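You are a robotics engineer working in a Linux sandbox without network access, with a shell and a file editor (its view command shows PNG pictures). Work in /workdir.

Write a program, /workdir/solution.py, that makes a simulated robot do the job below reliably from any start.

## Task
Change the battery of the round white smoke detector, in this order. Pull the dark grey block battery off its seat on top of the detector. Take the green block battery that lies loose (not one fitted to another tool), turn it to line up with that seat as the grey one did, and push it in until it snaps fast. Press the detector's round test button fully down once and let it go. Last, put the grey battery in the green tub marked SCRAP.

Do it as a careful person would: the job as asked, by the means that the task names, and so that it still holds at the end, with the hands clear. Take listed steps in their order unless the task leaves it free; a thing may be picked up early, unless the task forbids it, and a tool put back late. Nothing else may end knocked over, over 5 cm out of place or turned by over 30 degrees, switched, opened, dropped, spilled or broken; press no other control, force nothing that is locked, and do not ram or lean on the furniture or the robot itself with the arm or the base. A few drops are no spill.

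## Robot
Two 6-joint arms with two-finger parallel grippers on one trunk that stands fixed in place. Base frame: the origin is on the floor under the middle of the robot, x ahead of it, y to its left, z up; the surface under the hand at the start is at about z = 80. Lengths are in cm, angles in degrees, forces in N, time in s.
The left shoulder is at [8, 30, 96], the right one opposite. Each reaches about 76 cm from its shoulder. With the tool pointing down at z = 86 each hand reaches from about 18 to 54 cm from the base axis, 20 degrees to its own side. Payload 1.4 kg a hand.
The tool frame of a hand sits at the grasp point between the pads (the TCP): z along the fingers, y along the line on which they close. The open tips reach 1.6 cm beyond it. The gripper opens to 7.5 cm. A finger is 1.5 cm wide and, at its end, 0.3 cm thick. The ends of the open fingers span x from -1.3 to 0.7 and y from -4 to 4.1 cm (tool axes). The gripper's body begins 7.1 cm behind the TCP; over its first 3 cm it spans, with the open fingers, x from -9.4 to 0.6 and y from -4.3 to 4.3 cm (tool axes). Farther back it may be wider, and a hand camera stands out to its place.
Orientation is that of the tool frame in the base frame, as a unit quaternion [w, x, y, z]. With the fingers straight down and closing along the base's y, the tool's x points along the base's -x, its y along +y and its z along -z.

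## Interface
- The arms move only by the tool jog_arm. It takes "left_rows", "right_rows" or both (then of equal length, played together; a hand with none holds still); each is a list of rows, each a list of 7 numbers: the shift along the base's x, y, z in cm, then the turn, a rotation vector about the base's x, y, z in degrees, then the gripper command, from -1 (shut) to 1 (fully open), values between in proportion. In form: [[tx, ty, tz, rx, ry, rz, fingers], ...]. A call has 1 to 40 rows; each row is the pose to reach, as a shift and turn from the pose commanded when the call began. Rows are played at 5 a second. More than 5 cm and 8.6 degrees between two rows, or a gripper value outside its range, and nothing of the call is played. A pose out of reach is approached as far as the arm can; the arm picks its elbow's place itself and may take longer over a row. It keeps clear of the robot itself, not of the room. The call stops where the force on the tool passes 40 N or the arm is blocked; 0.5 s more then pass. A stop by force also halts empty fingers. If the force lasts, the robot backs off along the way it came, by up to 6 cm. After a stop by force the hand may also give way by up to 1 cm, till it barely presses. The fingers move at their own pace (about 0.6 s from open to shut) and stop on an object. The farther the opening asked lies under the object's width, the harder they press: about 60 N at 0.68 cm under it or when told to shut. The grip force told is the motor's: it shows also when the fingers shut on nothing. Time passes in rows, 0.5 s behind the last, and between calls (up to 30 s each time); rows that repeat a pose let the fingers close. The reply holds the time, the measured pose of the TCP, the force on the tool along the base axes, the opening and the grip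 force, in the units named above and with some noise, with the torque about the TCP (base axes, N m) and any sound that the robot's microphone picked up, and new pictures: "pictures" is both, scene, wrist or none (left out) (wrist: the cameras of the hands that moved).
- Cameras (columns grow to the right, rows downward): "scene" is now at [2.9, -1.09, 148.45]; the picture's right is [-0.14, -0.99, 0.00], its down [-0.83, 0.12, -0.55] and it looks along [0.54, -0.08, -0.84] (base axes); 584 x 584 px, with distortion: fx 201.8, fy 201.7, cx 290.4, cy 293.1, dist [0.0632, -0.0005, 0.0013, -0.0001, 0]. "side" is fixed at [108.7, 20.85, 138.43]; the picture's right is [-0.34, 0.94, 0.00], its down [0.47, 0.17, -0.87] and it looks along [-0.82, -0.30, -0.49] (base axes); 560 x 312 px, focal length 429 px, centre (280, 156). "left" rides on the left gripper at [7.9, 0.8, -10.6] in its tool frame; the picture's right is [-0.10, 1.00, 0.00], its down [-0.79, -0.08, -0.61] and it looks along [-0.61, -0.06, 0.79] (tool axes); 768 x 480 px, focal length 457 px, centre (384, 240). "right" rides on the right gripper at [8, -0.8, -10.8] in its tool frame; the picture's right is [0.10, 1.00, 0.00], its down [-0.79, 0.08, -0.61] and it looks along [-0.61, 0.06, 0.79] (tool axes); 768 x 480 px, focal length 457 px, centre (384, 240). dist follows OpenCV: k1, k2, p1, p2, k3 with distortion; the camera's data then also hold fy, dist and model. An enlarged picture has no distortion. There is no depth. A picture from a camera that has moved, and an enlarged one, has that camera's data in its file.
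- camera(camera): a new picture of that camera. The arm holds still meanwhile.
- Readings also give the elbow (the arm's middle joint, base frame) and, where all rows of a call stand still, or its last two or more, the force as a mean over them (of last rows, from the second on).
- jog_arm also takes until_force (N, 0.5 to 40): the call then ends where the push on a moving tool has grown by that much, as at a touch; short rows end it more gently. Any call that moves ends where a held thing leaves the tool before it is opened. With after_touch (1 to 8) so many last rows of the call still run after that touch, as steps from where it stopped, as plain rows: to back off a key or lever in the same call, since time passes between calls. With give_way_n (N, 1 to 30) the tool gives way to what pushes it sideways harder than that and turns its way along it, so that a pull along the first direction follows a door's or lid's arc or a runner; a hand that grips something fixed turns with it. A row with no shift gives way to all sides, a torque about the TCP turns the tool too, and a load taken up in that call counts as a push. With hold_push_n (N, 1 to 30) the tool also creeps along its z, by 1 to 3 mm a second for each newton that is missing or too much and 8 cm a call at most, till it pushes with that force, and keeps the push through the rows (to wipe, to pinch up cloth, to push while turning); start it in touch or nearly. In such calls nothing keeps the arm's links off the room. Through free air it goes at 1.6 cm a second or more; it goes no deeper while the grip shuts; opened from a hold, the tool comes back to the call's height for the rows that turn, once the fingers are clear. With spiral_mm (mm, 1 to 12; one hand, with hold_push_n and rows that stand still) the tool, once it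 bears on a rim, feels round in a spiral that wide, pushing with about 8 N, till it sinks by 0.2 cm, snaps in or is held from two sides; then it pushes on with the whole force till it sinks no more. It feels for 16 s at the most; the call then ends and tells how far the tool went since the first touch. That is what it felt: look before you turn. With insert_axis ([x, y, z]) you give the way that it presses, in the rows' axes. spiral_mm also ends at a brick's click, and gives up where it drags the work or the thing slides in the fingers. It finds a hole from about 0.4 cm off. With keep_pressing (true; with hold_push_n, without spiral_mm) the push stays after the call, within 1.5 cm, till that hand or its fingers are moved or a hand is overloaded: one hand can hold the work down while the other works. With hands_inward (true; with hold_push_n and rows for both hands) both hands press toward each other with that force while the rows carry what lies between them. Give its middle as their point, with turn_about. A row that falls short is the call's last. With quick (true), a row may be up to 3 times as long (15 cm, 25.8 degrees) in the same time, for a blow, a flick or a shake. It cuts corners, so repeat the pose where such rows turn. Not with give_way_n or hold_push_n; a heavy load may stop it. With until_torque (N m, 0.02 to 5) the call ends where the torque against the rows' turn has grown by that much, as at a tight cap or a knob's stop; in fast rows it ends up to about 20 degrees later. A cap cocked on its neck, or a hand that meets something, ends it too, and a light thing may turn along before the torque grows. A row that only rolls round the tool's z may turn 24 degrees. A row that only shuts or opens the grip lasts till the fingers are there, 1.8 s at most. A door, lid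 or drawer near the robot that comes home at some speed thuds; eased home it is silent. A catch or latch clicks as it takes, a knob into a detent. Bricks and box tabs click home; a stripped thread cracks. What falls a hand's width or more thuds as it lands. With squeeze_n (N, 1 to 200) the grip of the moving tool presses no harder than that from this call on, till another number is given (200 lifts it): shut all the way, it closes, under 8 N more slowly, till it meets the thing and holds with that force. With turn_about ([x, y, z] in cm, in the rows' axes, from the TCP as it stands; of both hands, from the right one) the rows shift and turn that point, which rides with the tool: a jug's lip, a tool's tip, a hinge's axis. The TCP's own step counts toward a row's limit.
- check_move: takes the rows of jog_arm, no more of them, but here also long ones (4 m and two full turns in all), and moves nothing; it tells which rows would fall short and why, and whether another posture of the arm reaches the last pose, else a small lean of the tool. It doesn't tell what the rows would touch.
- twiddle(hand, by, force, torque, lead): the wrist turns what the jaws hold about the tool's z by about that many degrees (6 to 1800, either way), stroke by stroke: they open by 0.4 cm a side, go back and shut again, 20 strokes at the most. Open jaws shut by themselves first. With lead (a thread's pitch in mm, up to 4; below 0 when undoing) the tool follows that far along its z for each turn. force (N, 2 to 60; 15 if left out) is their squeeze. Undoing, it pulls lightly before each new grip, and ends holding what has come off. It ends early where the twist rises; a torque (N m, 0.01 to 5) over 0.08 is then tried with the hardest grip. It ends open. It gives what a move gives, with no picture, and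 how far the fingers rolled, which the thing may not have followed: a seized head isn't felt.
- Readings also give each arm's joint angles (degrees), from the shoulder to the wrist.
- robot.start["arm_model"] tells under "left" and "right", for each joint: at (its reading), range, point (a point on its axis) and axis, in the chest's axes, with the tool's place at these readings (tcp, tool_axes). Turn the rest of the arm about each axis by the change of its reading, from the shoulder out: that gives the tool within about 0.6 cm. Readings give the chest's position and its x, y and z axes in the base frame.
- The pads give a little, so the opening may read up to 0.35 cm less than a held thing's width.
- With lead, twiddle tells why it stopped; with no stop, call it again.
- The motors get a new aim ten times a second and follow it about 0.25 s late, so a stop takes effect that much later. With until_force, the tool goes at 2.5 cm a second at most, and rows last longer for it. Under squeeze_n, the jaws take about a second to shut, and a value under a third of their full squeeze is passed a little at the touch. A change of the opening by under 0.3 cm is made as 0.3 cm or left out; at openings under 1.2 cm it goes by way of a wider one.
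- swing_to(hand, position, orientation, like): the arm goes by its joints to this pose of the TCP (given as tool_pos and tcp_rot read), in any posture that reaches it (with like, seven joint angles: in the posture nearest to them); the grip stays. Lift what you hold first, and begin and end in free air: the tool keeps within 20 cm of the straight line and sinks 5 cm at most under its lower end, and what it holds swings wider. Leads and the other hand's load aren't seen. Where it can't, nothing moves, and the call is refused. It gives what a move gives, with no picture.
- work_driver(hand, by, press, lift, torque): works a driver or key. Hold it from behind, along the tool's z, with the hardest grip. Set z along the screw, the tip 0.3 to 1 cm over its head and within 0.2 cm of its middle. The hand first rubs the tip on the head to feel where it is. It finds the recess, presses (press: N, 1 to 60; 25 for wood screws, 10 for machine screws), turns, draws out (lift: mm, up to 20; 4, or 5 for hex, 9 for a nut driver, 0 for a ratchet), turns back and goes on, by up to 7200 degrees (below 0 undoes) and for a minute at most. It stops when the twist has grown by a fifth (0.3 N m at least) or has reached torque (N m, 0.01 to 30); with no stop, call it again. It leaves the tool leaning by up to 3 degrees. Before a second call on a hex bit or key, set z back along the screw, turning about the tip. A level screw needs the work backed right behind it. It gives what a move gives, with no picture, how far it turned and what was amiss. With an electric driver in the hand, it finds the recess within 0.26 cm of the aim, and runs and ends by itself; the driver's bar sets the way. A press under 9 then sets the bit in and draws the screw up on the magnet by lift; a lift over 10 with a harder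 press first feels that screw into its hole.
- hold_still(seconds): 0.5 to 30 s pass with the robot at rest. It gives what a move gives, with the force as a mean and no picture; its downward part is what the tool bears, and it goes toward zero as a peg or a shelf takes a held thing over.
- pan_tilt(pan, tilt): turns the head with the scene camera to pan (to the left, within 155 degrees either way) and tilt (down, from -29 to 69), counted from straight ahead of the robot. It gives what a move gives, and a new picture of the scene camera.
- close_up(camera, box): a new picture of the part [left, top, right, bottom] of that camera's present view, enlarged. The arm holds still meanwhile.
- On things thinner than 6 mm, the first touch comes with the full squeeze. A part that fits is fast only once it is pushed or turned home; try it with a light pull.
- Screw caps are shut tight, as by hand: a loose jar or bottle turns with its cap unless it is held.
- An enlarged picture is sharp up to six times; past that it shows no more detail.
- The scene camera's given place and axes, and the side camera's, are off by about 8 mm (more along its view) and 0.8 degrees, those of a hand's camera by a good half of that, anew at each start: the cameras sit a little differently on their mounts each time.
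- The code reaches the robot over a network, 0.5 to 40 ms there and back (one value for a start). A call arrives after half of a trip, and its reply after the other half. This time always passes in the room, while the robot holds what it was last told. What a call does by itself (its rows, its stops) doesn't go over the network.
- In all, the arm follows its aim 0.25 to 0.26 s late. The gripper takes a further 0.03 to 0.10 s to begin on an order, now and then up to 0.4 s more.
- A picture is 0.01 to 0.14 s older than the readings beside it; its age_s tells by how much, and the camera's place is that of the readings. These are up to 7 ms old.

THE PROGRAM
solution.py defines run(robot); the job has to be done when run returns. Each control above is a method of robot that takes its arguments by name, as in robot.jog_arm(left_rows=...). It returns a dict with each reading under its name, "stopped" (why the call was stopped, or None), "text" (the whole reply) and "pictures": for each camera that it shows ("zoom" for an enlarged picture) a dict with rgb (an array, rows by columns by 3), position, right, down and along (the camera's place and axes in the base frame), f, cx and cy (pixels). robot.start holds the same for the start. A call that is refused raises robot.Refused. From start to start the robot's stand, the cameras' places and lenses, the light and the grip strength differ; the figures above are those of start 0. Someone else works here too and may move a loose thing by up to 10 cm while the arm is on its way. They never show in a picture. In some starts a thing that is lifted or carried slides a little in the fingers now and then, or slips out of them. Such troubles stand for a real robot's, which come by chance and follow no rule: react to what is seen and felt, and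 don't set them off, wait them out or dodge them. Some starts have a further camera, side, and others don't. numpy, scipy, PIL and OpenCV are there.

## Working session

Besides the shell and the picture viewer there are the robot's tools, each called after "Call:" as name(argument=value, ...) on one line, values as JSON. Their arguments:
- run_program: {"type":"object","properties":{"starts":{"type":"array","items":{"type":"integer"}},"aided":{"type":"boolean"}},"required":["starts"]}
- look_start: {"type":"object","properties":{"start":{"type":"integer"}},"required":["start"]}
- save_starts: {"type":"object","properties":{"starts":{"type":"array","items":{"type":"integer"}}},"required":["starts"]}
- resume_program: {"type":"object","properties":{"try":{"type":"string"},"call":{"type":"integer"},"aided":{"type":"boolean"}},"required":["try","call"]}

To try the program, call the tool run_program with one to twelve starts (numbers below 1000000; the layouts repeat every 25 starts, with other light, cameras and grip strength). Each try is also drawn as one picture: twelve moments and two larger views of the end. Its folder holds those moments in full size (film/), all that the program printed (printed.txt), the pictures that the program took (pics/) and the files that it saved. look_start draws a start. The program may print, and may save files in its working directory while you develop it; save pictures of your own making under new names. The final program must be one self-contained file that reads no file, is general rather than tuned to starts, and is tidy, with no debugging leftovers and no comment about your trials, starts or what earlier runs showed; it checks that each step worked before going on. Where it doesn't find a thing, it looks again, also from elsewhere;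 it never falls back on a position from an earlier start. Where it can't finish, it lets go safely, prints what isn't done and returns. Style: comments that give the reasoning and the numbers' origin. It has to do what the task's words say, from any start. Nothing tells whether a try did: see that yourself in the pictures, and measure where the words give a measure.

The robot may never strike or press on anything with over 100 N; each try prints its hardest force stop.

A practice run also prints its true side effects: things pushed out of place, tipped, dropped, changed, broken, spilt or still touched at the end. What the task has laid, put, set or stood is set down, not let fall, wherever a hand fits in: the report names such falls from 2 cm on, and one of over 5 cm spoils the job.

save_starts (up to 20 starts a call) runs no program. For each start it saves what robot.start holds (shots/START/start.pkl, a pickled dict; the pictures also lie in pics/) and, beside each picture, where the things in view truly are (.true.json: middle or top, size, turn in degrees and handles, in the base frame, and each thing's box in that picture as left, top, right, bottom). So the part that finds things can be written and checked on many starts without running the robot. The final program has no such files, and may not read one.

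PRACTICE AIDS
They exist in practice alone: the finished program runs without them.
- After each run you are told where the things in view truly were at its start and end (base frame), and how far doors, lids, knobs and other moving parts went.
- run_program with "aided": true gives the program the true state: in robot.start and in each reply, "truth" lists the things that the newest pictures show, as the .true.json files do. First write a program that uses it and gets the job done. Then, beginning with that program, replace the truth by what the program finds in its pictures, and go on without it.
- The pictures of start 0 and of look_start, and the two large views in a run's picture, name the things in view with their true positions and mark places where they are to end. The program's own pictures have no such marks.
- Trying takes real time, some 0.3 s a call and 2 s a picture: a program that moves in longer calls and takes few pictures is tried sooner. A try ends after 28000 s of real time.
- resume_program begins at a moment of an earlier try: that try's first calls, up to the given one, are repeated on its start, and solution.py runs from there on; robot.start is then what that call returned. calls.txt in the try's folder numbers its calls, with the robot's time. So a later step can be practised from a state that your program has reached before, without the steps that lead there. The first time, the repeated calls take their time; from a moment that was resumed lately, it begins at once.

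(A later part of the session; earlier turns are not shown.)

View /workdir/view/m0.png

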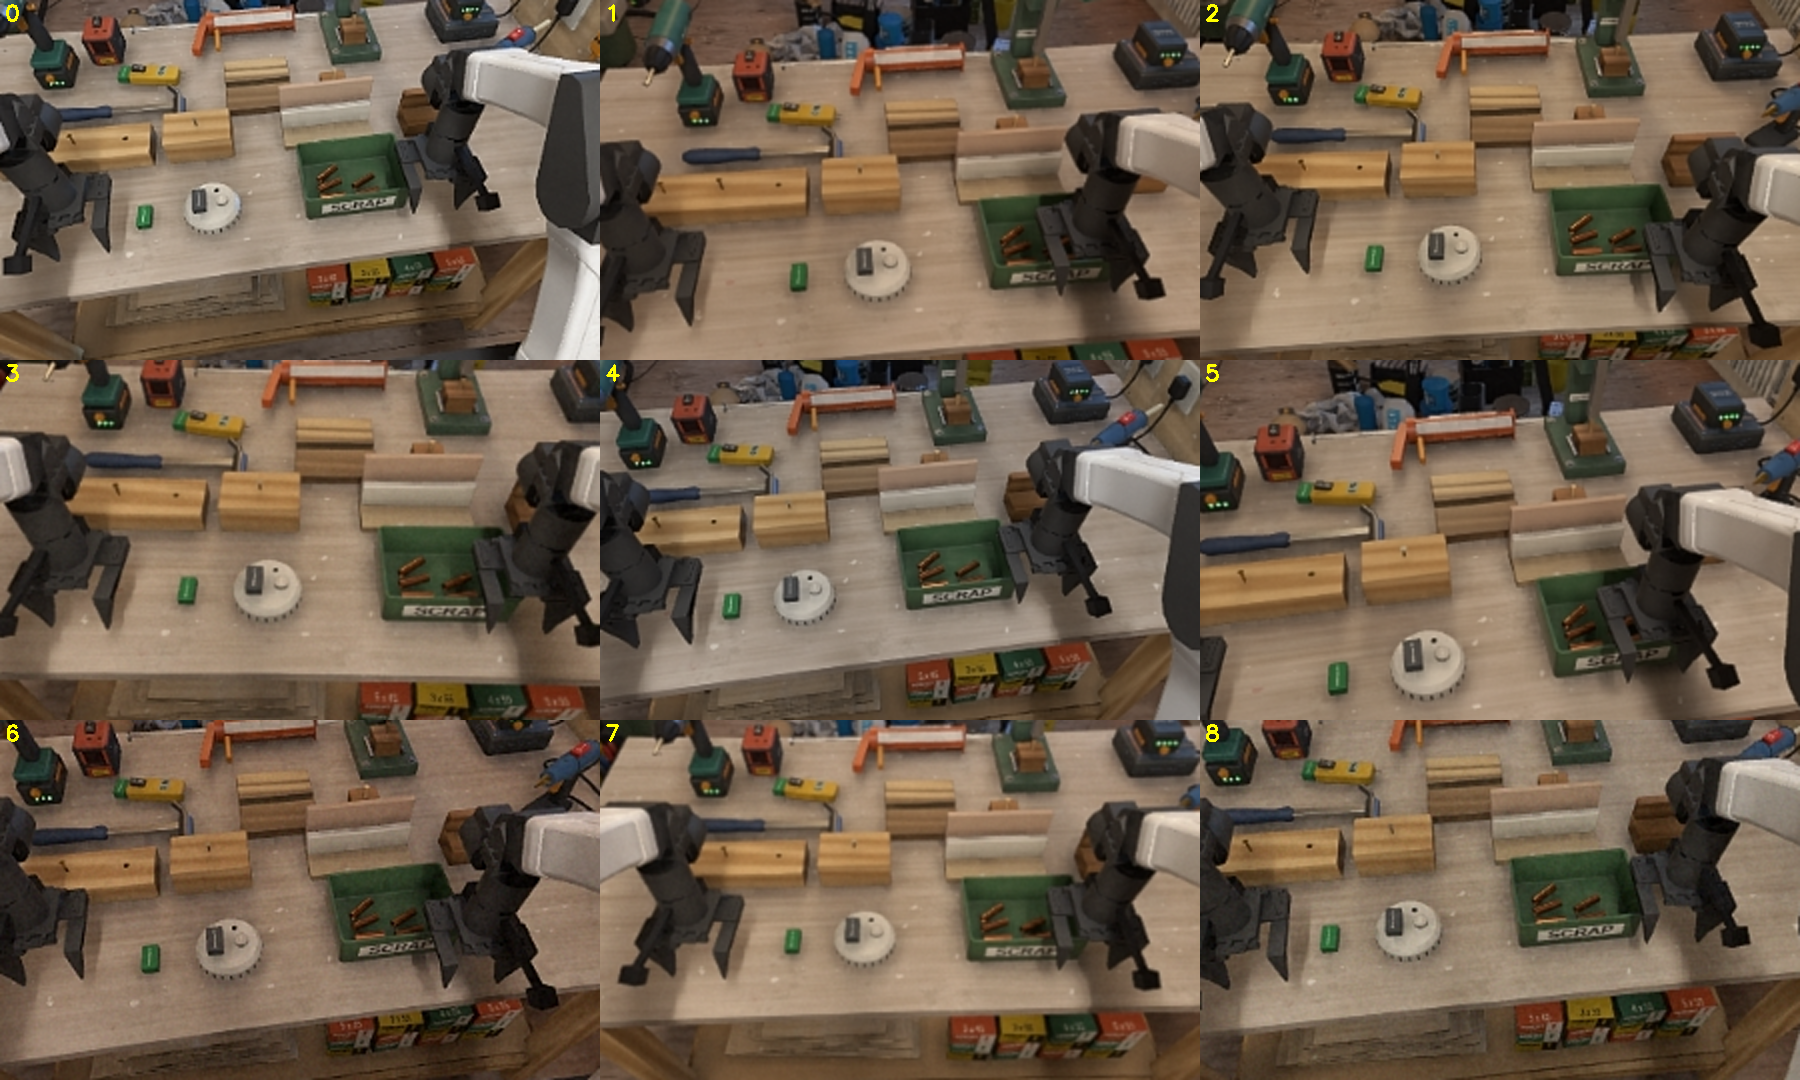

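```bash
cd /workdir; cat > solution.py <<'EOF'
import numpy as np, os, sys
from scipy.spatial.transform import Rotation as Rot
def run(robot):
    print(os.getcwd(), sys.path, __file__)
    s=robot.start
    print([ (t['name'],t['centre']) for t in s['truth']] if isinstance(s['truth'],list) else s['truth'])
    r=robot.close_up(camera='scene', box=[200,250,300,350]); print(r['text']); print({k:v for k,v in r['pictures']['zoom'].items() if k!='rgb'}, r['pictures']['zoom']['rgb'].shape)
    r=robot.close_up(camera='side', box=[280,220,440,312]); print(r['text'])
    rows=[[2*k/8,-20*k/8,2*k/8,0,0,0,1] for k in range(1,9)]
    print(robot.check_move(left_rows=rows))
    r=robot.jog_arm(left_rows=rows,pictures='both'); print(r['text'])
    print([k for k in r])
    r=robot.close_up(camera='left', box=[234,200,534,480]); print(r['text'])
    r=robot.jog_arm(left_rows=[[2,0,0,0,0,0,1],[4,0,0,0,0,0,1],[6,0,0,0,0,0,1]],pictures='wrist'); print(r['text'])
    r=robot.close_up(camera='left', box=[234,150,534,430]); print(r['text'])
    print(r['truth'])
EOF
```

```text
(no output)
```

Call:
run_program(starts=[0], aided=true)

```text
start 0: the program ran to its end; ended at 4 s after 7 calls; force stops 0; side effects: none; picture: runs/003_start0/film.png
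truly, at the start (base frame, cm): smoke detector middle [50.0, 10.0, 81.5], turned 0.0 degrees; smoke detector test button middle [50.0, 7.8, 83.4], slid to -0.0 (shut 0.0, open 0.4); grey block battery middle [50.0, 12.0, 83.9], turned 0.0 degrees; green offcut tub middle [52.0, -18.0, 83.5], turned -90.0 degrees; green block battery middle [50.0, 23.0, 80.8], turned 0.0 degrees; pipe offcut middle [49.2, -21.0, 81.1], turned -81.0 degrees; pipe offcut middle [52.2, -20.9, 81.1], turned -63.0 degrees; pipe offcut middle [49.2, -14.0, 81.1], turned -90.0 degrees; pipe offcut middle [52.2, -13.9, 81.1], turned -72.0 degrees; pipe offcut middle [55.2, -13.9, 81.1], turned -54.0 degrees; oak moulding middle [67.0, -39.0, 84.0], turned -90.0 degrees; fixing batten middle [68.0, 37.0, 82.2], turned -90.0 degrees; skirting sample middle [67.5, -16.0, 85.9], turned -90.0 degrees; stud offcut middle [68.0, 12.0, 83.1], turned -90.0 degrees; claw hammer middle [80.8, 31.3, 81.6], turned -90.0 degrees; dowel joint block middle [81.0, -20.0, 82.0], turned -90.0 degrees
truly, at the end (base frame, cm): smoke detector middle [50.0, 10.0, 81.5], turned 0.0 degrees; smoke detector test button middle [50.0, 7.8, 83.4], slid to -0.0 (shut 0.0, open 0.4); grey block battery middle [50.0, 12.0, 83.9], turned 0.0 degrees; green offcut tub middle [52.0, -18.0, 83.5], turned -90.0 degrees; pipe offcut middle [49.2, -21.0, 81.1], turned -81.0 degrees; green block battery middle [50.0, 23.0, 80.8], turned 0.0 degrees; pipe offcut middle [52.2, -20.9, 81.1], turned -63.0 degrees; pipe offcut middle [49.2, -14.0, 81.1], turned -90.0 degrees; pipe offcut middle [52.2, -13.9, 81.1], turned -72.0 degrees; stud offcut middle [68.0, 12.0, 83.1], turned -90.0 degrees; pipe offcut middle [55.2, -13.9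, 81.1], turned -54.0 degrees; oak moulding middle [67.0, -39.0, 84.0], turned -90.0 degrees; skirting sample middle [67.5, -16.0, 85.9], turned -90.0 degrees; fixing batten middle [68.0, 37.0, 82.2], turned -90.0 degrees; dark floorboard offcut middle [80.0, -2.0, 81.1], turned -90.0 degrees; claw hammer middle [80.8, 31.3, 81.6], turned -90.0 degrees
truly, parts that move: smoke detector test button slides from 0 (shut) to 4 (open) mm: -0 at the start, -0 to -0 on the way, -0 at the end; sunk screw head turns from 0 (shut) to 360 (open) degrees: -0 at the start, -0 to -0 on the way, -0 at the end; proud nail slides from 0 (shut) to 16 (open) mm: 0 at the start, 0 to 0 on the way, 0 at the end; middle screw head turns from 0 (shut) to 360 (open) degrees: -0 at the start, -0 to -0 on the way, -0 at the end; middle screw slides from 0 (shut) to 22 (open) mm: -0 at the start, -0 to -0 on the way, -0 at the end
 [19.89, -30.1, 119.6]
left joints allow a turn about the tool's z of: [10.0, -90.0]
chest position: [-0.01, -0.0, 96.0]
chest axes: [[1.0, 0.0, 0.0], [0.0, 1.0, 0.0], [0.0, 0.0, 1.0]]
head pan, tilt: [-8.2, 56.9]
1.71 times; it has an f, cx and cy of its own
[{'name': 'smoke detector', 'centre': [50.0, 10.0, 81.5], 'size': [11.0, 11.0, 3.0], 'yaw': 0.0, 'tilt': 0, 'foot_top_z': [80.0, 83.0]}, {'name': 'smoke detector test button', 'centre': [50.0, 7.8, 83.4], 'handles': [[50.0, 7.8, 83.9]], 'moves': 'slides', 'axis': [0.0, 0.0, -1.0], 'now': -0.0, 'shut_open': [0.0, 0.4]}, {'name': 'grey block battery', 'centre': [50.0, 12.0, 83.9], 'size': [4.6, 2.6, 1.7], 'yaw': 0.0, 'tilt': 0, 'foot_top_z': [83.1, 84.8]}, {'name': 'green offcut tub', 'centre': [52.0, -18.0, 83.5], 'size': [20.0, 14.0, 7.0], 'yaw': -90.0, 'tilt': 0, 'foot_top_z': [80.0, 87.0]}, {'name': 'pipe offcut',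 'centre': [49.2, -21.0, 81.1], 'size': [5.0, 1.5, 1.5], 'yaw': -81.0, 'tilt': 15, 'foot_top_z': [80.2, 82.0]}, {'name': 'green block battery', 'centre': [50.0, 23.0, 80.8], 'size': [4.6, 2.6, 1.7], 'yaw': 0.0, 'tilt': 0, 'foot_top_z': [80.0, 81.7]}, {'name': 'pipe offcut', 'centre': [52.2, -20.9, 81.1], 'size': [5.0, 1.5, 1.5], 'yaw': -63.0, 'tilt': 15, 'foot_top_z': [80.2, 82.0]}, {'name': 'pipe offcut', 'centre': [49.2, -14.0, 81.1], 'size': [5.0, 1.5, 1.5], 'yaw': -90.0, 'tilt': 15, 'foot_top_z': [80.2, 82.0]}, {'name': 'pipe offcut', 'centre': [52.2, -13.9, 81.1], 'size': [5.0, 1.5, 1.5], 'yaw': -72.0, 'tilt': 15, 'foot_top_z': [80.2, 82.0]}, {'name': 'stud offcut', 'centre': [68.0, 12.0, 83.1], 'size': [14.0, 9.0, 6.3], 'yaw': -90.0, 'tilt': 0, 'foot_top_z': [80.0, 86.3]}, {'name': 'pipe offcut', 'centre': [55.2, -13.9, 81.1], 'size': [5.0, 1.5, 1.5], 'yaw': -54.0, 'tilt': 15, 'foot_top_z': [80.2, 82.0]}, {'name': 'oak moulding', 'centre': [67.0, -39.0, 84.0], 'size': [12.0, 7.0, 8.0], 'yaw': -90.0, 'tilt': 0, 'foot_top_z': [80.0, 88.0]}, {'name': 'skirting sample', 'centre': [67.5, -16.0, 85.9], 'size': [20.0, 8.0, 11.8], 'yaw': -90.0, 'tilt': 0, 'foot_top_z': [80.0, 91.8]}, {'name': 'fixing batten', 'centre': [68.0, 37.0, 82.2], 'size': [30.0, 9.0, 4.4], 'yaw': -90.0, 'tilt': 0, 'foot_top_z': [80.0, 84.4]}, {'name': 'dark floorboard offcut', 'centre': [80.0, -2.0, 81.1], 'size': [16.0, 8.0, 2.2], 'yaw': -90.0, 'tilt': 0, 'foot_top_z': [80.0, 82.2]}, {'name': 'claw hammer', 'centre': [80.8, 31.3, 81.6], 'size': [31.4, 13.6, 3.2], 'yaw': -90.0, 'tilt': 1, 'foot_top_z': [79.8, 83.4]}]
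```

```bash
cd /workdir; ls -R runs/003_start0; cut -c1-400 runs/003_start0/printed.txt | head -120; cat runs/003_start0/calls.txt | cut -c1-200
```

```text
runs/003_start0:
calls.txt
film
film.png
pics
printed.txt
solution.py

runs/003_start0/film:
00_0s.png
01_0s.png
02_0s.png
03_2s.png
04_2s.png
05_2s.png
06_2s.png
07_2s.png
08_2s.png
09_4s.png
10_4s.png
11_4s.png

runs/003_start0/pics:
000_left.json
000_left.png
000_right.json
000_right.png
000_scene.json
000_scene.png
000_side.json
000_side.png
001_zoom.json
001_zoom.png
002_zoom.json
002_zoom.png
004_left.json
004_left.png
004_scene.json
004_scene.png
005_zoom.json
005_zoom.png
006_left.json
006_left.png
007_zoom.json
007_zoom.png
[('smoke detector', [50.0, 10.0, 81.5]), ('smoke detector test button', [50.0, 7.8, 83.4]), ('grey block battery', [50.0, 12.0, 83.9]), ('green offcut tub', [52.0, -18.0, 83.5]), ('green block battery', [50.0, 23.0, 80.8]), ('pipe offcut', [49.2, -21.0, 81.1]), ('pipe offcut', [52.2, -20.9, 81.1]), ('pipe offcut', [49.2, -14.0, 81.1]), ('pipe offcut', [52.2, -13.9, 81.1]), ('pipe offcut', [55.2, -
5.86 times; it has an f, cx and cy of its own
{'position': array([  2.9 ,  -1.09, 148.45]), 'right': array([-0.143 , -0.9897,  0.    ]), 'down': array([-0.8294,  0.1198, -0.5457]), 'along': array([ 0.5401, -0.078 , -0.838 ]), 'f': 1182.9, 'cx': 525.3, 'cy': 252.3, 'age_s': 0.029} (584, 584, 3)
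3.39 times; it has an f, cx and cy of its own
{'stopped': None, 'text': 'every row is in reach', 'every row is in reach': '', 'truth': [{'name': 'smoke detector', 'centre': [50.0, 10.0, 81.5], 'size': [11.0, 11.0, 3.0], 'yaw': 0.0, 'tilt': 0, 'foot_top_z': [80.0, 83.0]}, {'name': 'smoke detector test button', 'centre': [50.0, 7.8, 83.4], 'handles': [[50.0, 7.8, 83.9]], 'moves': 'slides', 'axis': [0.0, 0.0, -1.0], 'now': -0.0, 'shut_open': [0.
clock: 2.3
left_tool_pos: [41.6, 9.96, 90.67]
left_tcp_rot: [0.002, 0.006, 1.0, -0.002]
left_contact_force: [-8.4, 5.0, -1.8]
left_moment: [-0.07, 0.0, -0.07]
left_width: 7.5
left_finger_force: 0.1
left_joint angles: [26.6, 41.4, 0.0, 64.8, 73.5, 89.9, 25.9]
left_elbow: [23.4, 21.31, 115.79]
right_tool_pos: [39.85, -30.09, 88.48]
right_tcp_rot: [0.003, 0.0, 1.0, 0.004]
right_contact_force: [-0.6, 0.1, -0.4]
right_moment: [-0.01, 0.02, 0.01]
right_width: 7.5
right_finger_force: 0.1
right_joint angles: [-0.3, 26.7, 0.0, 93.2, 59.7, 89.6, -0.4]
right_elbow: [19.89, -30.1, 119.6]
left joints allow a turn about the tool's z of: [150.0, -90.0]
chest position: [-0.01, -0.0, 96.0]
chest axes: [[1.0, 0.0, 0.0], [0.0, 1.0, 0.0], [0.0, 0.0, 1.0]]
head pan, tilt: [-8.2, 56.9]
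['stopped', 'text', 'clock', 'left_tool_pos', 'left_tcp_rot', 'left_contact_force', 'left_moment', 'left_width', 'left_finger_force', 'left_joint angles', 'left_elbow', 'right_tool_pos', 'right_tcp_rot', 'right_contact_force', 'right_moment', 'right_width', 'right_finger_force', 'right_joint angles', 'right_elbow', "left joints allow a turn about the tool's z of", 'chest position', 'chest axes', '
1.71 times; it has an f, cx and cy of its own
clock: 3.6
left_tool_pos: [47.1, 9.57, 90.63]
left_tcp_rot: [0.009, 0.003, 1.0, -0.004]
left_contact_force: [-10.7, 4.1, -2.0]
left_moment: [-0.08, -0.07, 0.05]
left_width: 7.5
left_finger_force: 0.1
left_joint angles: [24.2, 59.7, 0.0, 31.6, 87.5, 89.9, 23.8]
left_elbow: [28.61, 19.8, 109.3]
left hand out of reach, approached as far as the arm can: row 3 (row 3: joint 4 at its end (1 is at the shoulder); short by 0.9 cm and 0.0 degrees)
right_tool_pos: [39.85, -30.09, 88.48]
right_tcp_rot: [0.003, 0.0, 1.0, 0.004]
right_contact_force: [-0.1, 0.7, -0.6]
right_moment: [0.02, -0.02, 0.03]
right_width: 7.5
right_finger_force: 0.0
right_joint angles: [-0.3, 26.7, 0.0, 93.2, 59.7, 89.6, -0.4]
right_elbow: [19.89, -30.1, 119.6]
left joints allow a turn about the tool's z of: [10.0, -90.0]
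chest position: [-0.01, -0.0, 96.0]
chest axes: [[1.0, 0.0, 0.0], [0.0, 1.0, 0.0], [0.0, 0.0, 1.0]]
head pan, tilt: [-8.2, 56.9]
1.71 times; it has an f, cx and cy of its own
[{'name': 'smoke detector', 'centre': [50.0, 10.0, 81.5], 'size': [11.0, 11.0, 3.0], 'yaw': 0.0, 'tilt': 0, 'foot_top_z': [80.0, 83.0]}, {'name': 'smoke detector test button', 'centre': [50.0, 7.8, 83.4], 'handles': [[50.0, 7.8, 83.9]], 'moves': 'slides', 'axis': [0.0, 0.0, -1.0], 'now': -0.0, 'shut_open': [0.0, 0.4]}, {'name': 'grey block battery', 'centre': [50.0, 12.0, 83.9], 'size': [4.6, 2.6,
1 0.1 s close_up
2 0.1 s close_up
3 0.2 s check_move
4 2.3 s jog_arm
5 2.4 s close_up
6 3.6 s jog_arm
7 3.6 s close_up
```

View /workdir/runs/003_start0/pics/001_zoom.png

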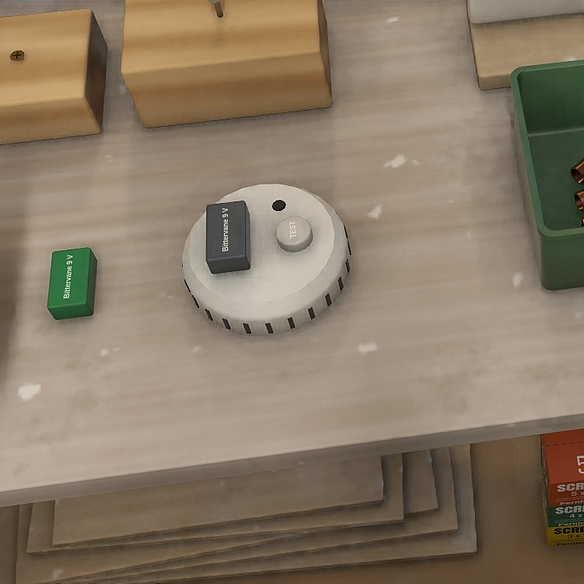

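View /workdir/runs/003_start0/pics/002_zoom.png

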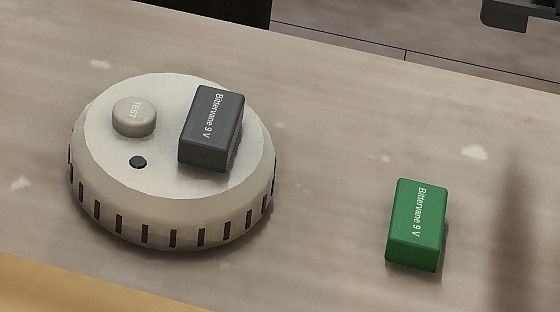

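View /workdir/runs/003_start0/pics/006_left.png

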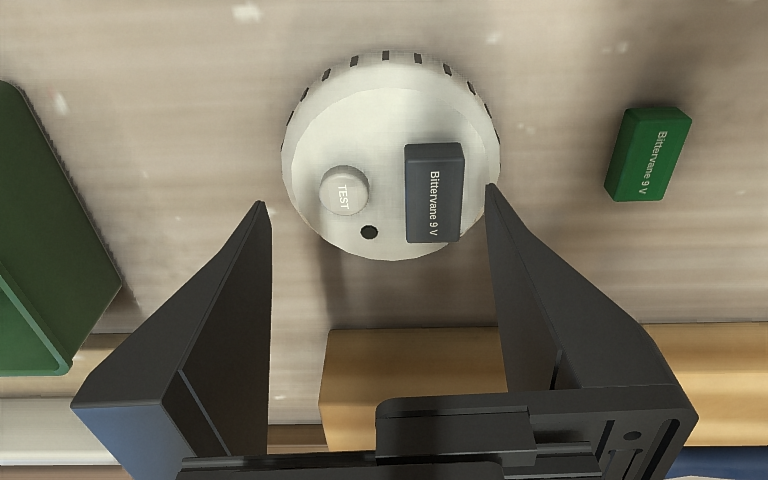

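View /workdir/runs/003_start0/pics/007_zoom.png

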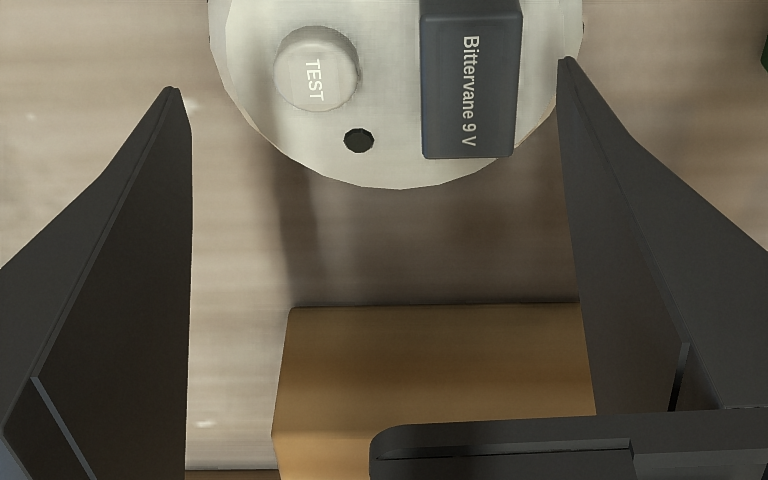

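```bash
mkdir -p /workdir/dev; cd /workdir/dev; cat > kin.py <<'EOF'
import numpy as np, pickle
from scipy.spatial.transform import Rotation as Rot
from scipy.optimize import least_squares
def fk(m,q,chest=np.array([0,0,96.])):
    R=np.eye(3); t=np.zeros(3)
    for a,p,qq,q0 in zip(m['axis'],m['point'],q,m['at']):
        a=np.array(a); p=np.array(p)
        if not a.any(): continue
        Ri=Rot.from_rotvec(a/np.linalg.norm(a)*np.radians(qq-q0)).as_matrix()
        t=t+R@(p-Ri@p); R=R@Ri
    return R@np.array(m['tcp'])+t+chest, R@np.array(m['tool_axes']).T
def ik(m,p,R,q0=None):
    idx=[0,1,3,4,5,6]
    lo=np.array(m['range'])[idx,0]; hi=np.array(m['range'])[idx,1]
    def f(x):
        q=np.zeros(7); q[idx]=x
        pp,RR=fk(m,q)
        return np.r_[pp-p, 20*Rot.from_matrix(RR@R.T).as_rotvec()]
    r=least_squares(f,np.array(q0 if q0 is not None else m['at'])[idx],bounds=(lo,hi))
    q=np.zeros(7); q[idx]=r.x
    return q,np.linalg.norm(r.fun)
DOWN=np.diag([-1.,1,-1])
def ori(yaw,pitch,roll=0):
    return Rot.from_euler('z',yaw,degrees=True).as_matrix()@Rot.from_euler('y',-pitch,degrees=True).as_matrix()@Rot.from_euler('x',roll,degrees=True).as_matrix()@DOWN
if __name__=='__main__':
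    d=pickle.load(open('../shots/0/start.pkl','rb'))
    M=d['arm_model']
    print(fk(M['left'],[24.2, 59.7, 0.0, 31.6, 87.5, 89.9, 23.8]))
    np.set_printoptions(precision=0,suppress=True)
    for hand,pts in (('left',[(50,2),(50,12),(45,7),(50,-2.2),(50,23)]),('right',[(50,2),(50,12),(50,7),(52,-18)])):
        for x,y in pts:
            for z in (84,90):
              for pitch in (0,10,20,30,40):
                q,e=ik(M[hand],np.array([x,y,z]),ori(0,pitch))
                if e<0.05: print(hand,x,y,z,pitch,q,round(e,2))
EOF
python3 kin.py
```

```text
(array([47.12306076,  9.53573199, 90.65388164]), array([[-0.99984856,  0.00714857,  0.01837112],
       [ 0.00695478,  0.99989043, -0.01009047],
       [-0.01850446, -0.00997049, -0.99980349]]))
left 50 2 84 20 [ 33.  55.   0.  55.  53. 101.  32.] 0.0
left 50 2 84 30 [ 35.  46.   0.  74.  35. 107.  32.] 0.0
left 50 2 84 40 [ 37.  40.   0.  88.  18. 113.  30.] 0.0
left 50 2 90 20 [ 33.  55.   0.  41.  66. 101.  32.] 0.0
left 50 2 90 30 [ 35.  43.   0.  65.  47. 107.  32.] 0.0
left 50 2 90 40 [ 37.  36.   0.  81.  30. 113.  30.] 0.0
left 50 12 84 0 [20. 68.  0. 30. 81. 90. 20.] 0.0
left 50 12 84 10 [22. 52.  0. 61. 58. 94. 21.] 0.0
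left 50 12 84 20 [23. 42.  0. 79. 40. 98. 22.] 0.0
left 50 12 84 30 [ 24.  35.   0.  94.  24. 102.  22.] 0.0
left 50 12 84 40 [ 26.  30.   0. 106.   7. 106.  21.] 0.0
left 50 12 90 10 [22. 51.  0. 49. 71. 94. 21.] 0.0
left 50 12 90 20 [23. 39.  0. 70. 52. 98. 22.] 0.0
left 50 12 90 30 [ 24.  30.   0.  86.  36. 102.  22.] 0.0
left 50 12 90 40 [ 26.  24.   0. 100.  19. 106.  21.] 0.0
left 45 7 84 0 [28. 57.  0. 53. 70. 90. 28.] 0.0
left 45 7 84 10 [30. 46.  0. 72. 54. 95. 29.] 0.0
left 45 7 84 20 [ 32.  38.   0.  86.  39. 100.  30.] 0.0
left 45 7 84 30 [ 34.  31.   0.  99.  24. 106.  30.] 0.0
left 45 7 84 40 [ 36.  27.   0. 110.   9. 112.  29.] 0.0
left 45 7 90 0 [28. 57.  0. 38. 85. 90. 28.] 0.0
left 45 7 90 10 [30. 44.  0. 62. 66. 95. 29.] 0.0
left 45 7 90 20 [ 32.  34.   0.  78.  51. 100.  30.] 0.0
left 45 7 90 30 [ 34.  27.   0.  92.  36. 106.  30.] 0.0
left 45 7 90 40 [ 36.  21.   0. 104.  21. 112.  29.] 0.0
left 50 -2.2 84 20 [ 37.  66.   0.  35.  63. 102.  35.] 0.0
left 50 -2.2 84 30 [ 39.  53.   0.  61.  42. 108.  35.] 0.0
left 50 -2.2 84 40 [ 41.  46.   0.  77.  25. 115.  34.] 0.0
left 50 -2.2 90 30 [ 39.  52.   0.  50.  54. 108.  35.] 0.0
left 50 -2.2 90 40 [ 41.  43.   0.  69.  36. 115.  34.] 0.0
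left 50 23 84 0 [ 8. 56.  0. 54. 70. 90.  8.] 0.0
left 50 23 84 10 [ 9. 44.  0. 75. 51. 92.  9.] 0.0
left 50 23 84 20 [ 9. 35.  0. 91. 34. 93.  9.] 0.0
left 50 23 84 30 [ 10.  28.   0. 105.  18.  95.   9.] 0.0
left 50 23 84 40 [ 11.  23.   0. 117.   0.  97.   8.] 0.0
left 50 23 90 0 [ 8. 56.  0. 40. 84. 90.  8.] 0.0
left 50 23 90 10 [ 9. 42.  0. 65. 63. 92.  9.] 0.0
left 50 23 90 20 [ 9. 31.  0. 83. 46. 93.  9.] 0.0
left 50 23 90 30 [10. 23.  0. 98. 30. 95.  9.] 0.0
left 50 23 90 40 [ 11.  17.   0. 111.  13.  97.   8.] 0.0
right 50 2 84 20 [ 37.  65.   0.  37.  62. 102.  35.] 0.0
right 50 2 84 30 [ 39.  53.   0.  62.  41. 108.  35.] 0.0
right 50 2 84 40 [ 41.  46.   0.  78.  24. 115.  34.] 0.0
right 50 2 90 30 [ 39.  51.   0.  51.  54. 108.  35.] 0.0
right 50 2 90 40 [ 41.  42.   0.  70.  35. 115.  34.] 0.0
right 50 12 84 40 [ 49.  71.   0.  29.  51. 119.  41.] 0.0
right 50 7 84 30 [ 43.  65.   0.  37.  54. 110.  39.] 0.0
right 50 7 84 40 [ 45.  55.   0.  61.  34. 117.  38.] 0.0
right 50 7 90 40 [ 45.  53.   0.  50.  46. 117.  38.] 0.0
right 52 -18 84 0 [13. 70.  0. 28. 83. 90. 13.] 0.0
right 52 -18 84 10 [14. 52.  0. 61. 58. 92. 14.] 0.0
right 52 -18 84 20 [15. 42.  0. 80. 39. 95. 14.] 0.0
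right 52 -18 84 30 [16. 34.  0. 95. 22. 98. 14.] 0.0
right 52 -18 84 40 [ 17.  29.   0. 108.   4. 101.  13.] 0.0
right 52 -18 90 10 [14. 51.  0. 49. 71. 92. 14.] 0.0
right 52 -18 90 20 [15. 39.  0. 71. 51. 95. 14.] 0.0
right 52 -18 90 30 [16. 30.  0. 88. 34. 98. 14.] 0.0
right 52 -18 90 40 [ 17.  23.   0. 102.  17. 101.  13.] 0.0
```

```bash
cd /workdir/dev; cat > lib.py <<'EOF'
import numpy as np, pickle
from scipy.spatial.transform import Rotation as Rot
np.set_printoptions(precision=2,suppress=True,linewidth=200)
DOWN=np.diag([-1.,1,-1])
def ori(yaw,pitch,roll=0):
    return Rot.from_euler('z',yaw,degrees=True).as_matrix()@Rot.from_euler('y',-pitch,degrees=True).as_matrix()@Rot.from_euler('x',roll,degrees=True).as_matrix()@DOWN
def q2R(q): return Rot.from_quat([q[1],q[2],q[3],q[0]]).as_matrix()
def rv(R): return np.degrees(Rot.from_matrix(R).as_rotvec())
class B:
    def __init__(s,robot,grip=None):
        s.r=robot; s.last=robot.start; s.grip=grip or {'left':1,'right':1}; s.n=0
    def pose(s,h): return np.array(s.last[h+'_tool_pos']),q2R(s.last[h+'_tcp_rot'])
    def show(s,h,tag=''):
        r=s.last; p,R=s.pose(h)
        extra=[l for l in r['text'].split('\n') if not l.startswith(('clock','left_','right_','chest','head','left joints allow','right joints allow'))]
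        print(tag,'t',r['clock'],h,p,rv(R@DOWN.T),'F',r[h+'_contact_force'],'M',r[h+'_moment'],'w',r[h+'_width'],r[h+'_finger_force'],r['stopped'],extra)
    def jog(s,h,rows,tag='',**kw):
        s.last=s.r.jog_arm(**{h+'_rows':[[float(v) for v in r] for r in rows]},**kw); s.grip[h]=rows[-1][6]; s.show(h,tag); return s.last
    def rel(s,h,d,w=(0,0,0),grip=None,step=2.5,astep=6,hold=0,**kw):
        d=np.array(d,float); w=np.array(w,float)
        n=int(max(1,np.ceil(np.linalg.norm(d)/step),np.ceil(np.linalg.norm(w)/astep)))
        g=s.grip[h] if grip is None else grip
        rows=[[*(d*k/n),*(w*k/n),g] for k in range(1,n+1)]
        return s.jog(h,rows+[rows[-1]]*hold,**kw)
    def goto(s,h,p,R=None,**kw):
        p0,R0=s.pose(h)
        return s.rel(h,np.array(p)-p0,rv(R@R0.T) if R is not None else (0,0,0),**kw)
def load(run,name):
    import json,cv2
    c=json.load(open(f'{run}/pics/{name}.json')); c={k:(np.array(v) if isinstance(v,list) else v) for k,v in c.items()}
    c['rgb']=cv2.imread(f'{run}/pics/{name}.png')[:,:,::-1].copy(); return c
def proj(c,P):
    d=np.atleast_2d(P)-c['position']; z=d@c['along']
    return np.c_[c['cx']+c['f']*(d@c['right'])/z,c['cy']+c['f']*(d@c['down'])/z]
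def back(c,uv,z):
    uv=np.atleast_2d(uv)
    d=c['along']+np.outer((uv[:,0]-c['cx'])/c['f'],c['right'])+np.outer((uv[:,1]-c['cy'])/c['f'],c['down'])
    return c['position']+d*((z-c['position'][2])/d[:,2])[:,None]
EOF
cd /workdir; cat > solution.py <<'EOF'
import sys; sys.path.insert(0,'/workdir/dev')
from lib import *
def run(robot):
    b=B(robot)
    b.goto('left',[42,25,94],ori(0,25))
    b.goto('left',[48,12,90],ori(0,25))
    b.goto('left',[48,12,90],ori(0,25),pictures='wrist')
    b.goto('left',[50,12,87],ori(0,25),pictures='wrist')
    robot.close_up(camera='side', box=[280,200,400,312])
    robot.close_up(camera='scene', box=[200,250,300,350])
EOF
```

```text
(no output)
```

Call:
run_program(starts=[0])

```text
start 0: the program ran to its end; ended at 5 s after 6 calls; force stops 0; side effects: none; picture: runs/004_start0/film.png
truly, at the start (base frame, cm): smoke detector middle [50.0, 10.0, 81.5], turned 0.0 degrees; smoke detector test button middle [50.0, 7.8, 83.4], slid to -0.0 (shut 0.0, open 0.4); grey block battery middle [50.0, 12.0, 83.9], turned 0.0 degrees; green offcut tub middle [52.0, -18.0, 83.5], turned -90.0 degrees; green block battery middle [50.0, 23.0, 80.8], turned 0.0 degrees; pipe offcut middle [49.2, -21.0, 81.1], turned -81.0 degrees; pipe offcut middle [52.2, -20.9, 81.1], turned -63.0 degrees; pipe offcut middle [49.2, -14.0, 81.1], turned -90.0 degrees; pipe offcut middle [52.2, -13.9, 81.1], turned -72.0 degrees; pipe offcut middle [55.2, -13.9, 81.1], turned -54.0 degrees; oak moulding middle [67.0, -39.0, 84.0], turned -90.0 degrees; fixing batten middle [68.0, 37.0, 82.2], turned -90.0 degrees; skirting sample middle [67.5, -16.0, 85.9], turned -90.0 degrees; stud offcut middle [68.0, 12.0, 83.1], turned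 -90.0 degrees; claw hammer middle [80.8, 31.3, 81.6], turned -90.0 degrees; dowel joint block middle [81.0, -20.0, 82.0], turned -90.0 degrees
truly, at the end (base frame, cm): smoke detector middle [50.0, 10.0, 81.5], turned 0.0 degrees; smoke detector test button middle [50.0, 7.8, 83.4], slid to -0.0 (shut 0.0, open 0.4); grey block battery middle [50.0, 12.0, 83.9], turned 0.0 degrees; green offcut tub middle [52.0, -18.0, 83.5], turned -90.0 degrees; green block battery middle [50.0, 23.0, 80.8], turned 0.0 degrees; pipe offcut middle [49.2, -21.0, 81.1], turned -81.0 degrees; pipe offcut middle [52.2, -20.9, 81.1], turned -63.0 degrees; proud nail middle [68.0, 12.0, 87.3], slid to 0.0 (shut 0.0, open 1.6); stud offcut middle [68.0, 12.0, 83.1], turned -90.0 degrees; pipe offcut middle [49.2, -14.0, 81.1], turned -90.0 degrees; pipe offcut middle [52.2, -13.9, 81.1], turned -72.0 degrees; pipe offcut middle [55.2, -13.9, 81.1], turned -54.0 degrees; oak moulding middle [67.0, -39.0, 84.0], turned -90.0 degrees; middle screw head middle [68.0, 37.0, 86.6], turned to -0.0 degrees (shut 0.0, open 360.0); middle screw middle [68.0, 37.0, 85.3], slid to -0.0 (shut 0.0, open 2.2); fixing batten middle [68.0, 37.0, 82.2], turned -90.0 degrees
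truly, parts that move: smoke detector test button slides from 0 (shut) to 4 (open) mm: -0 at the start, -0 to -0 on the way, -0 at the end; proud nail slides from 0 (shut) to 16 (open) mm: 0 at the start, 0 to 0 on the way, 0 at the end; middle screw head turns from 0 (shut) to 360 (open) degrees: -0 at the start, -0 to -0 on the way, -0 at the end; middle screw slides from 0 (shut) to 22 (open) mm: -0 at the start, -0 to -0 on the way, -0 at the end
 t 1.6 left [41.92 24.99 93.88] [ -0.35 -24.37  -0.12] F [-0.3, 1.4, 0.3] M [-0.03, 0.08, -0.09] w 7.5 0.1 None []
 t 3.4 left [47.77 11.99 90.21] [  0.   -25.77  -0.12] F [-6.8, 4.3, -1.8] M [-0.08, -0.01, -0.06] w 7.5 0.0 None []
 t 4.1 left [48.05 11.94 90.09] [  0.23 -24.96  -0.12] F [-7.7, 2.9, -1.2] M [-0.07, -0.05, -0.06] w 7.5 0.1 None []
 t 5.1 left [49.8  11.96 86.92] [  0.46 -24.96   0.12] F [-7.6, 3.6, -0.6] M [-0.01, 0.03, 0.07] w 7.5 0.1 None []
```

View /workdir/runs/004_start0/pics/003_left.png

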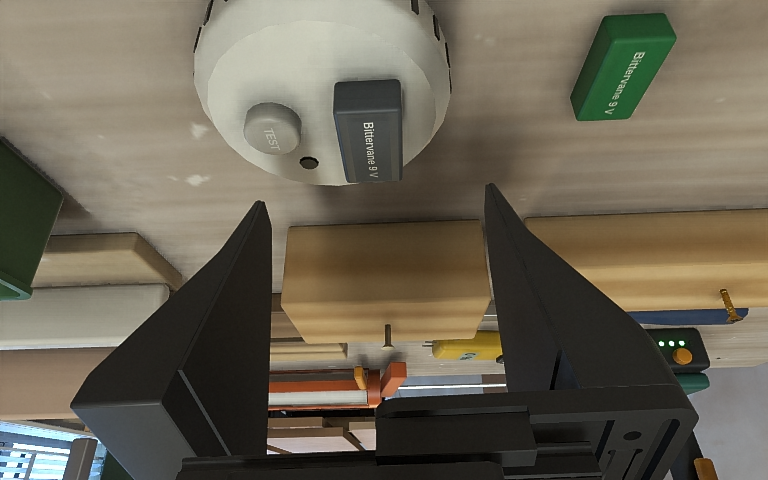

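View /workdir/runs/004_start0/pics/004_left.png

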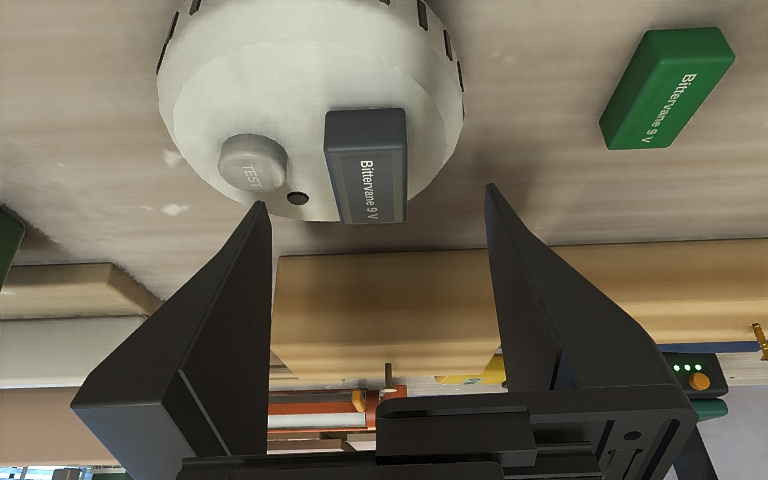

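```bash
cd /workdir/dev; python3 -c "
from lib import *
for n in ['003_left','004_left']:
    c=load('../runs/004_start0',n)
    print(proj(c,np.array([[50+a*2.3,12+b*1.3,84.8] for a in (-1,1) for b in (-1,1)]+[[50,7.8,83.9]])))
"; python3 -c "
import pickle
for s in range(40):
    d=pickle.load(open(f'/workdir/shots/{s}/start.pkl','rb'))['pictures']
    print(s,{k:(v['f'],v['rgb'].shape[:2]) for k,v in d.items()},d['scene']['position'],d['scene'].get('dist'),d['scene'].get('model'))
" | head -14
```

```text
[[341.69  90.8 ]
 [418.8   82.86]
 [360.37 170.99]
 [421.36 165.38]
 [278.99 124.78]]
[[331.07 127.38]
 [427.32 118.04]
 [355.37 213.74]
 [427.75 207.5 ]
 [257.   162.05]]
0 {'scene': (201.8, (584, 584)), 'right': (456.9, (480, 768)), 'left': (456.9, (480, 768)), 'side': (428.6, (312, 560))} [  2.9   -1.09 148.45] [ 0.0632 -0.0005  0.0013 -0.0001  0.    ] radial
1 {'scene': (247.1, (584, 584)), 'right': (456.9, (480, 768)), 'left': (456.9, (480, 768)), 'side': (384.2, (312, 560))} [  3.83  -0.78 149.54] [ 0.0632 -0.0005  0.0013 -0.0001  0.    ] radial
2 {'scene': (222.4, (584, 584)), 'right': (456.9, (480, 768)), 'left': (456.9, (480, 768)), 'side': (428.6, (312, 560))} [  3.36  -0.55 148.9 ] [ 0.0632 -0.0005  0.0013 -0.0001  0.    ] radial
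3 {'scene': (253.7, (584, 584)), 'right': (456.9, (480, 768)), 'left': (456.9, (480, 768)), 'side': (386.6, (312, 560))} [3.4800e+00 1.0000e-02 1.4903e+02] [ 0.0632 -0.0005  0.0013 -0.0001  0.    ] radial
4 {'scene': (225.3, (584, 584)), 'right': (456.9, (480, 768)), 'left': (456.9, (480, 768)), 'side': (379.7, (312, 560))} [  3.66  -1.12 148.51] [ 0.0632 -0.0005  0.0013 -0.0001  0.    ] radial
5 {'scene': (273.2, (584, 584)), 'right': (456.9, (480, 768)), 'left': (456.9, (480, 768)), 'side': (421.4, (312, 560))} [  3.91  -1.56 149.81] [ 0.0632 -0.0005  0.0013 -0.0001  0.    ] radial
6 {'scene': (230.8, (584, 584)), 'right': (456.9, (480, 768)), 'left': (456.9, (480, 768)), 'side': (428.6, (312, 560))} [  3.13  -1.03 148.69] [ 0.0632 -0.0005  0.0013 -0.0001  0.    ] radial
7 {'scene': (229.7, (584, 584)), 'right': (456.9, (480, 768)), 'left': (456.9, (480, 768)), 'side': (428.6, (312, 560))} [ 3.3200e+00 -1.2000e-01  1.4884e+02] [ 0.0632 -0.0005  0.0013 -0.0001  0.    ] radial
8 {'scene': (242.8, (584, 584)), 'right': (456.9, (480, 768)), 'left': (456.9, (480, 768)), 'side': (428.6, (312, 560))} [  3.1   -0.97 148.64] [ 0.0632 -0.0005  0.0013 -0.0001  0.    ] radial
9 {'scene': (264.3, (584, 584)), 'right': (456.9, (480, 768)), 'left': (456.9, (480, 768)), 'side': (416.3, (312, 560))} [  4.29  -1.41 150.37] [ 0.0632 -0.0005  0.0013 -0.0001  0.    ] radial
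10 {'scene': (254.7, (584, 584)), 'right': (456.9, (480, 768)), 'left': (456.9, (480, 768)), 'side': (428.6, (312, 560))} [  3.24  -1.71 148.96] [ 0.0632 -0.0005  0.0013 -0.0001  0.    ] radial
11 {'scene': (259.8, (584, 584)), 'right': (456.9, (480, 768)), 'left': (456.9, (480, 768)), 'side': (428.6, (312, 560))} [  2.63  -2.04 148.37] [ 0.0632 -0.0005  0.0013 -0.0001  0.    ] radial
12 {'scene': (217.2, (584, 584)), 'right': (456.9, (480, 768)), 'left': (456.9, (480, 768)), 'side': (428.6, (312, 560))} [  2.66  -1.77 148.33] [ 0.0632 -0.0005  0.0013 -0.0001  0.    ] radial
13 {'scene': (214.2, (584, 584)), 'right': (456.9, (480, 768)), 'left': (456.9, (480, 768)), 'side': (428.6, (312, 560))} [  2.63  -0.43 147.35] [ 0.0632 -0.0005  0.0013 -0.0001  0.    ] radial
```

```bash
cd /workdir; cat > solution.py <<'EOF'
import sys; sys.path.insert(0,'/workdir/dev')
from lib import *
def run(robot):
    b=B(robot)
    def side(): robot.close_up(camera='side', box=[280,210,400,300])
    b.goto('left',[49.8,11.7,87],ori(0,25),grip=0.15,hold=3)
    b.goto('left',[49.6,11.7,85.3],ori(0,25),pictures='wrist',step=0.7);side()
    b.rel('left',[0,0,0],grip=-1,hold=3,pictures='wrist');side()
    for i in range(6):
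        b.rel('left',[0,0,0.5],hold=2)
    side()
    b.rel('left',[0,0,2],hold=2,pictures='wrist');side()
    robot.close_up(camera='scene', box=[200,250,300,350])
EOF
```

```text
(no output)
```

Call:
resume_program(try="004_start0", call=4, aided=true)

```text
start 0: the program ran to its end; ended at 18 s after 15 calls; force stops 0; side effects: smoke detector was pushed out of place; old cell is still touched; picture: runs/005_start0/film.png
truly, at the start (base frame, cm): smoke detector middle [50.0, 10.0, 81.5], turned 0.0 degrees; smoke detector test button middle [50.0, 7.8, 83.4], slid to -0.0 (shut 0.0, open 0.4); grey block battery middle [50.0, 12.0, 83.9], turned 0.0 degrees; green offcut tub middle [52.0, -18.0, 83.5], turned -90.0 degrees; green block battery middle [50.0, 23.0, 80.8], turned 0.0 degrees; pipe offcut middle [49.2, -21.0, 81.1], turned -81.0 degrees; pipe offcut middle [52.2, -20.9, 81.1], turned -63.0 degrees; pipe offcut middle [49.2, -14.0, 81.1], turned -90.0 degrees; pipe offcut middle [52.2, -13.9, 81.1], turned -72.0 degrees; pipe offcut middle [55.2, -13.9, 81.1], turned -54.0 degrees; oak moulding middle [67.0, -39.0, 84.0], turned -90.0 degrees; fixing batten middle [68.0, 37.0, 82.2], turned -90.0 degrees; skirting sample middle [67.5, -16.0, 85.9], turned -90.0 degrees; stud offcut middle [68.0, 12.0, 83.1], turned -90.0 degrees; claw hammer middle [80.8, 31.3, 81.6], turned -90.0 degrees; dowel joint block middle [81.0, -20.0, 82.0], turned -90.0 degrees
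truly, at the end (base frame, cm): smoke detector middle [49.1, 10.4, 84.3], turned 2.0 degrees; smoke detector test button middle [49.3, 8.2, 86.2], slid to -0.0 (shut 0.0, open 0.4); grey block battery middle [49.2, 12.4, 86.8], turned 2.0 degrees; green offcut tub middle [52.0, -18.0, 83.5], turned -90.0 degrees; green block battery middle [50.0, 23.0, 80.8], turned 0.0 degrees; pipe offcut middle [49.2, -21.0, 81.1], turned -81.0 degrees; pipe offcut middle [52.2, -20.9, 81.1], turned -63.0 degrees; proud nail middle [68.0, 12.0, 87.3], slid to 0.0 (shut 0.0, open 1.6); stud offcut middle [68.0, 12.0, 83.1], turned -90.0 degrees; pipe offcut middle [49.2, -14.0, 81.1], turned -90.0 degrees; pipe offcut middle [52.2, -13.9, 81.1], turned -72.0 degrees; pipe offcut middle [55.2, -13.9, 81.1], turned -54.0 degrees; sunk screw head middle [68.0, 27.0, 84.4], turned to -0.0 degrees (shut 0.0, open 360.0); oak moulding middle [67.0, -39.0, 84.0], turned -90.0 degrees; middle screw head middle [68.0, 37.0, 86.6], turned to -0.0 degrees (shut 0.0, open 360.0); middle screw middle [68.0, 37.0, 85.3], slid to -0.0 (shut 0.0, open 2.2)
truly, parts that move: smoke detector test button slides from 0 (shut) to 4 (open) mm: -0 at the start, -0 to -0 on the way, -0 at the end; proud nail slides from 0 (shut) to 16 (open) mm: 0 at the start, 0 to 0 on the way, 0 at the end; middle screw head turns from 0 (shut) to 360 (open) degrees: -0 at the start, -0 to -0 on the way, -0 at the end; middle screw slides from 0 (shut) to 22 (open) mm: -0 at the start, -0 to -0 on the way, -0 at the end; sunk screw head turns from 0 (shut) to 360 (open) degrees: -0 at the start, -0 to -0 on the way, -0 at the end
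 t 6.5 left [50.09 11.75 87.08] [ -0.12 -25.18   0.12] F [-2.7, 0.7, 0.6] M [0.05, 0.0, 0.03] w 4.31 0.0 None []
 t 7.6 left [49.99 11.71 85.82] [ -0.35 -25.65   0.23] F [-3.2, 1.8, 1.7] M [0.05, 0.02, -0.03] w 4.31 0.1 None []
 t 9.2 left [49.95 11.71 85.68] [ -0.23 -25.54   0.  ] F [1.4, -0.5, 3.3] M [0.12, 0.12, -0.01] w 2.49 60.3 None []
 t 10.4 left [49.96 11.73 85.71] [ -0.23 -25.54   0.  ] F [-0.7, 1.1, -0.8] M [0.08, -0.02, 0.01] w 2.49 59.9 None []
 t 11.6 left [49.82 11.8  85.74] [  0.   -25.07   0.  ] F [-1.7, 1.2, -2.4] M [-0.01, -0.15, -0.03] w 2.49 59.7 None []
 t 12.7 left [49.53 11.9  85.85] [  0.23 -24.35  -0.12] F [-2.2, 1.0, -3.1] M [-0.03, -0.1, -0.04] w 2.49 60.4 None []
 t 13.9 left [49.25 12.09 85.97] [  0.69 -23.54  -0.12] F [-2.0, 1.4, -2.5] M [0.01, -0.07, 0.02] w 2.49 59.7 None []
 t 15.0 left [49.1  12.15 86.2 ] [  0.92 -22.84  -0.23] F [0.0, -0.4, -2.7] M [0.06, -0.04, 0.0] w 2.49 60.2 None []
 t 16.2 left [49.   12.14 86.46] [  1.04 -22.6   -0.23] F [0.3, -0.4, -4.2] M [0.01, -0.02, 0.03] w 2.49 59.8 None []
 t 17.4 left [49.18 12.11 88.59] [  0.92 -22.84  -0.23] F [0.0, -0.7, -3.1] M [0.02, -0.02, 0.02] w 2.49 60.5 None []
```

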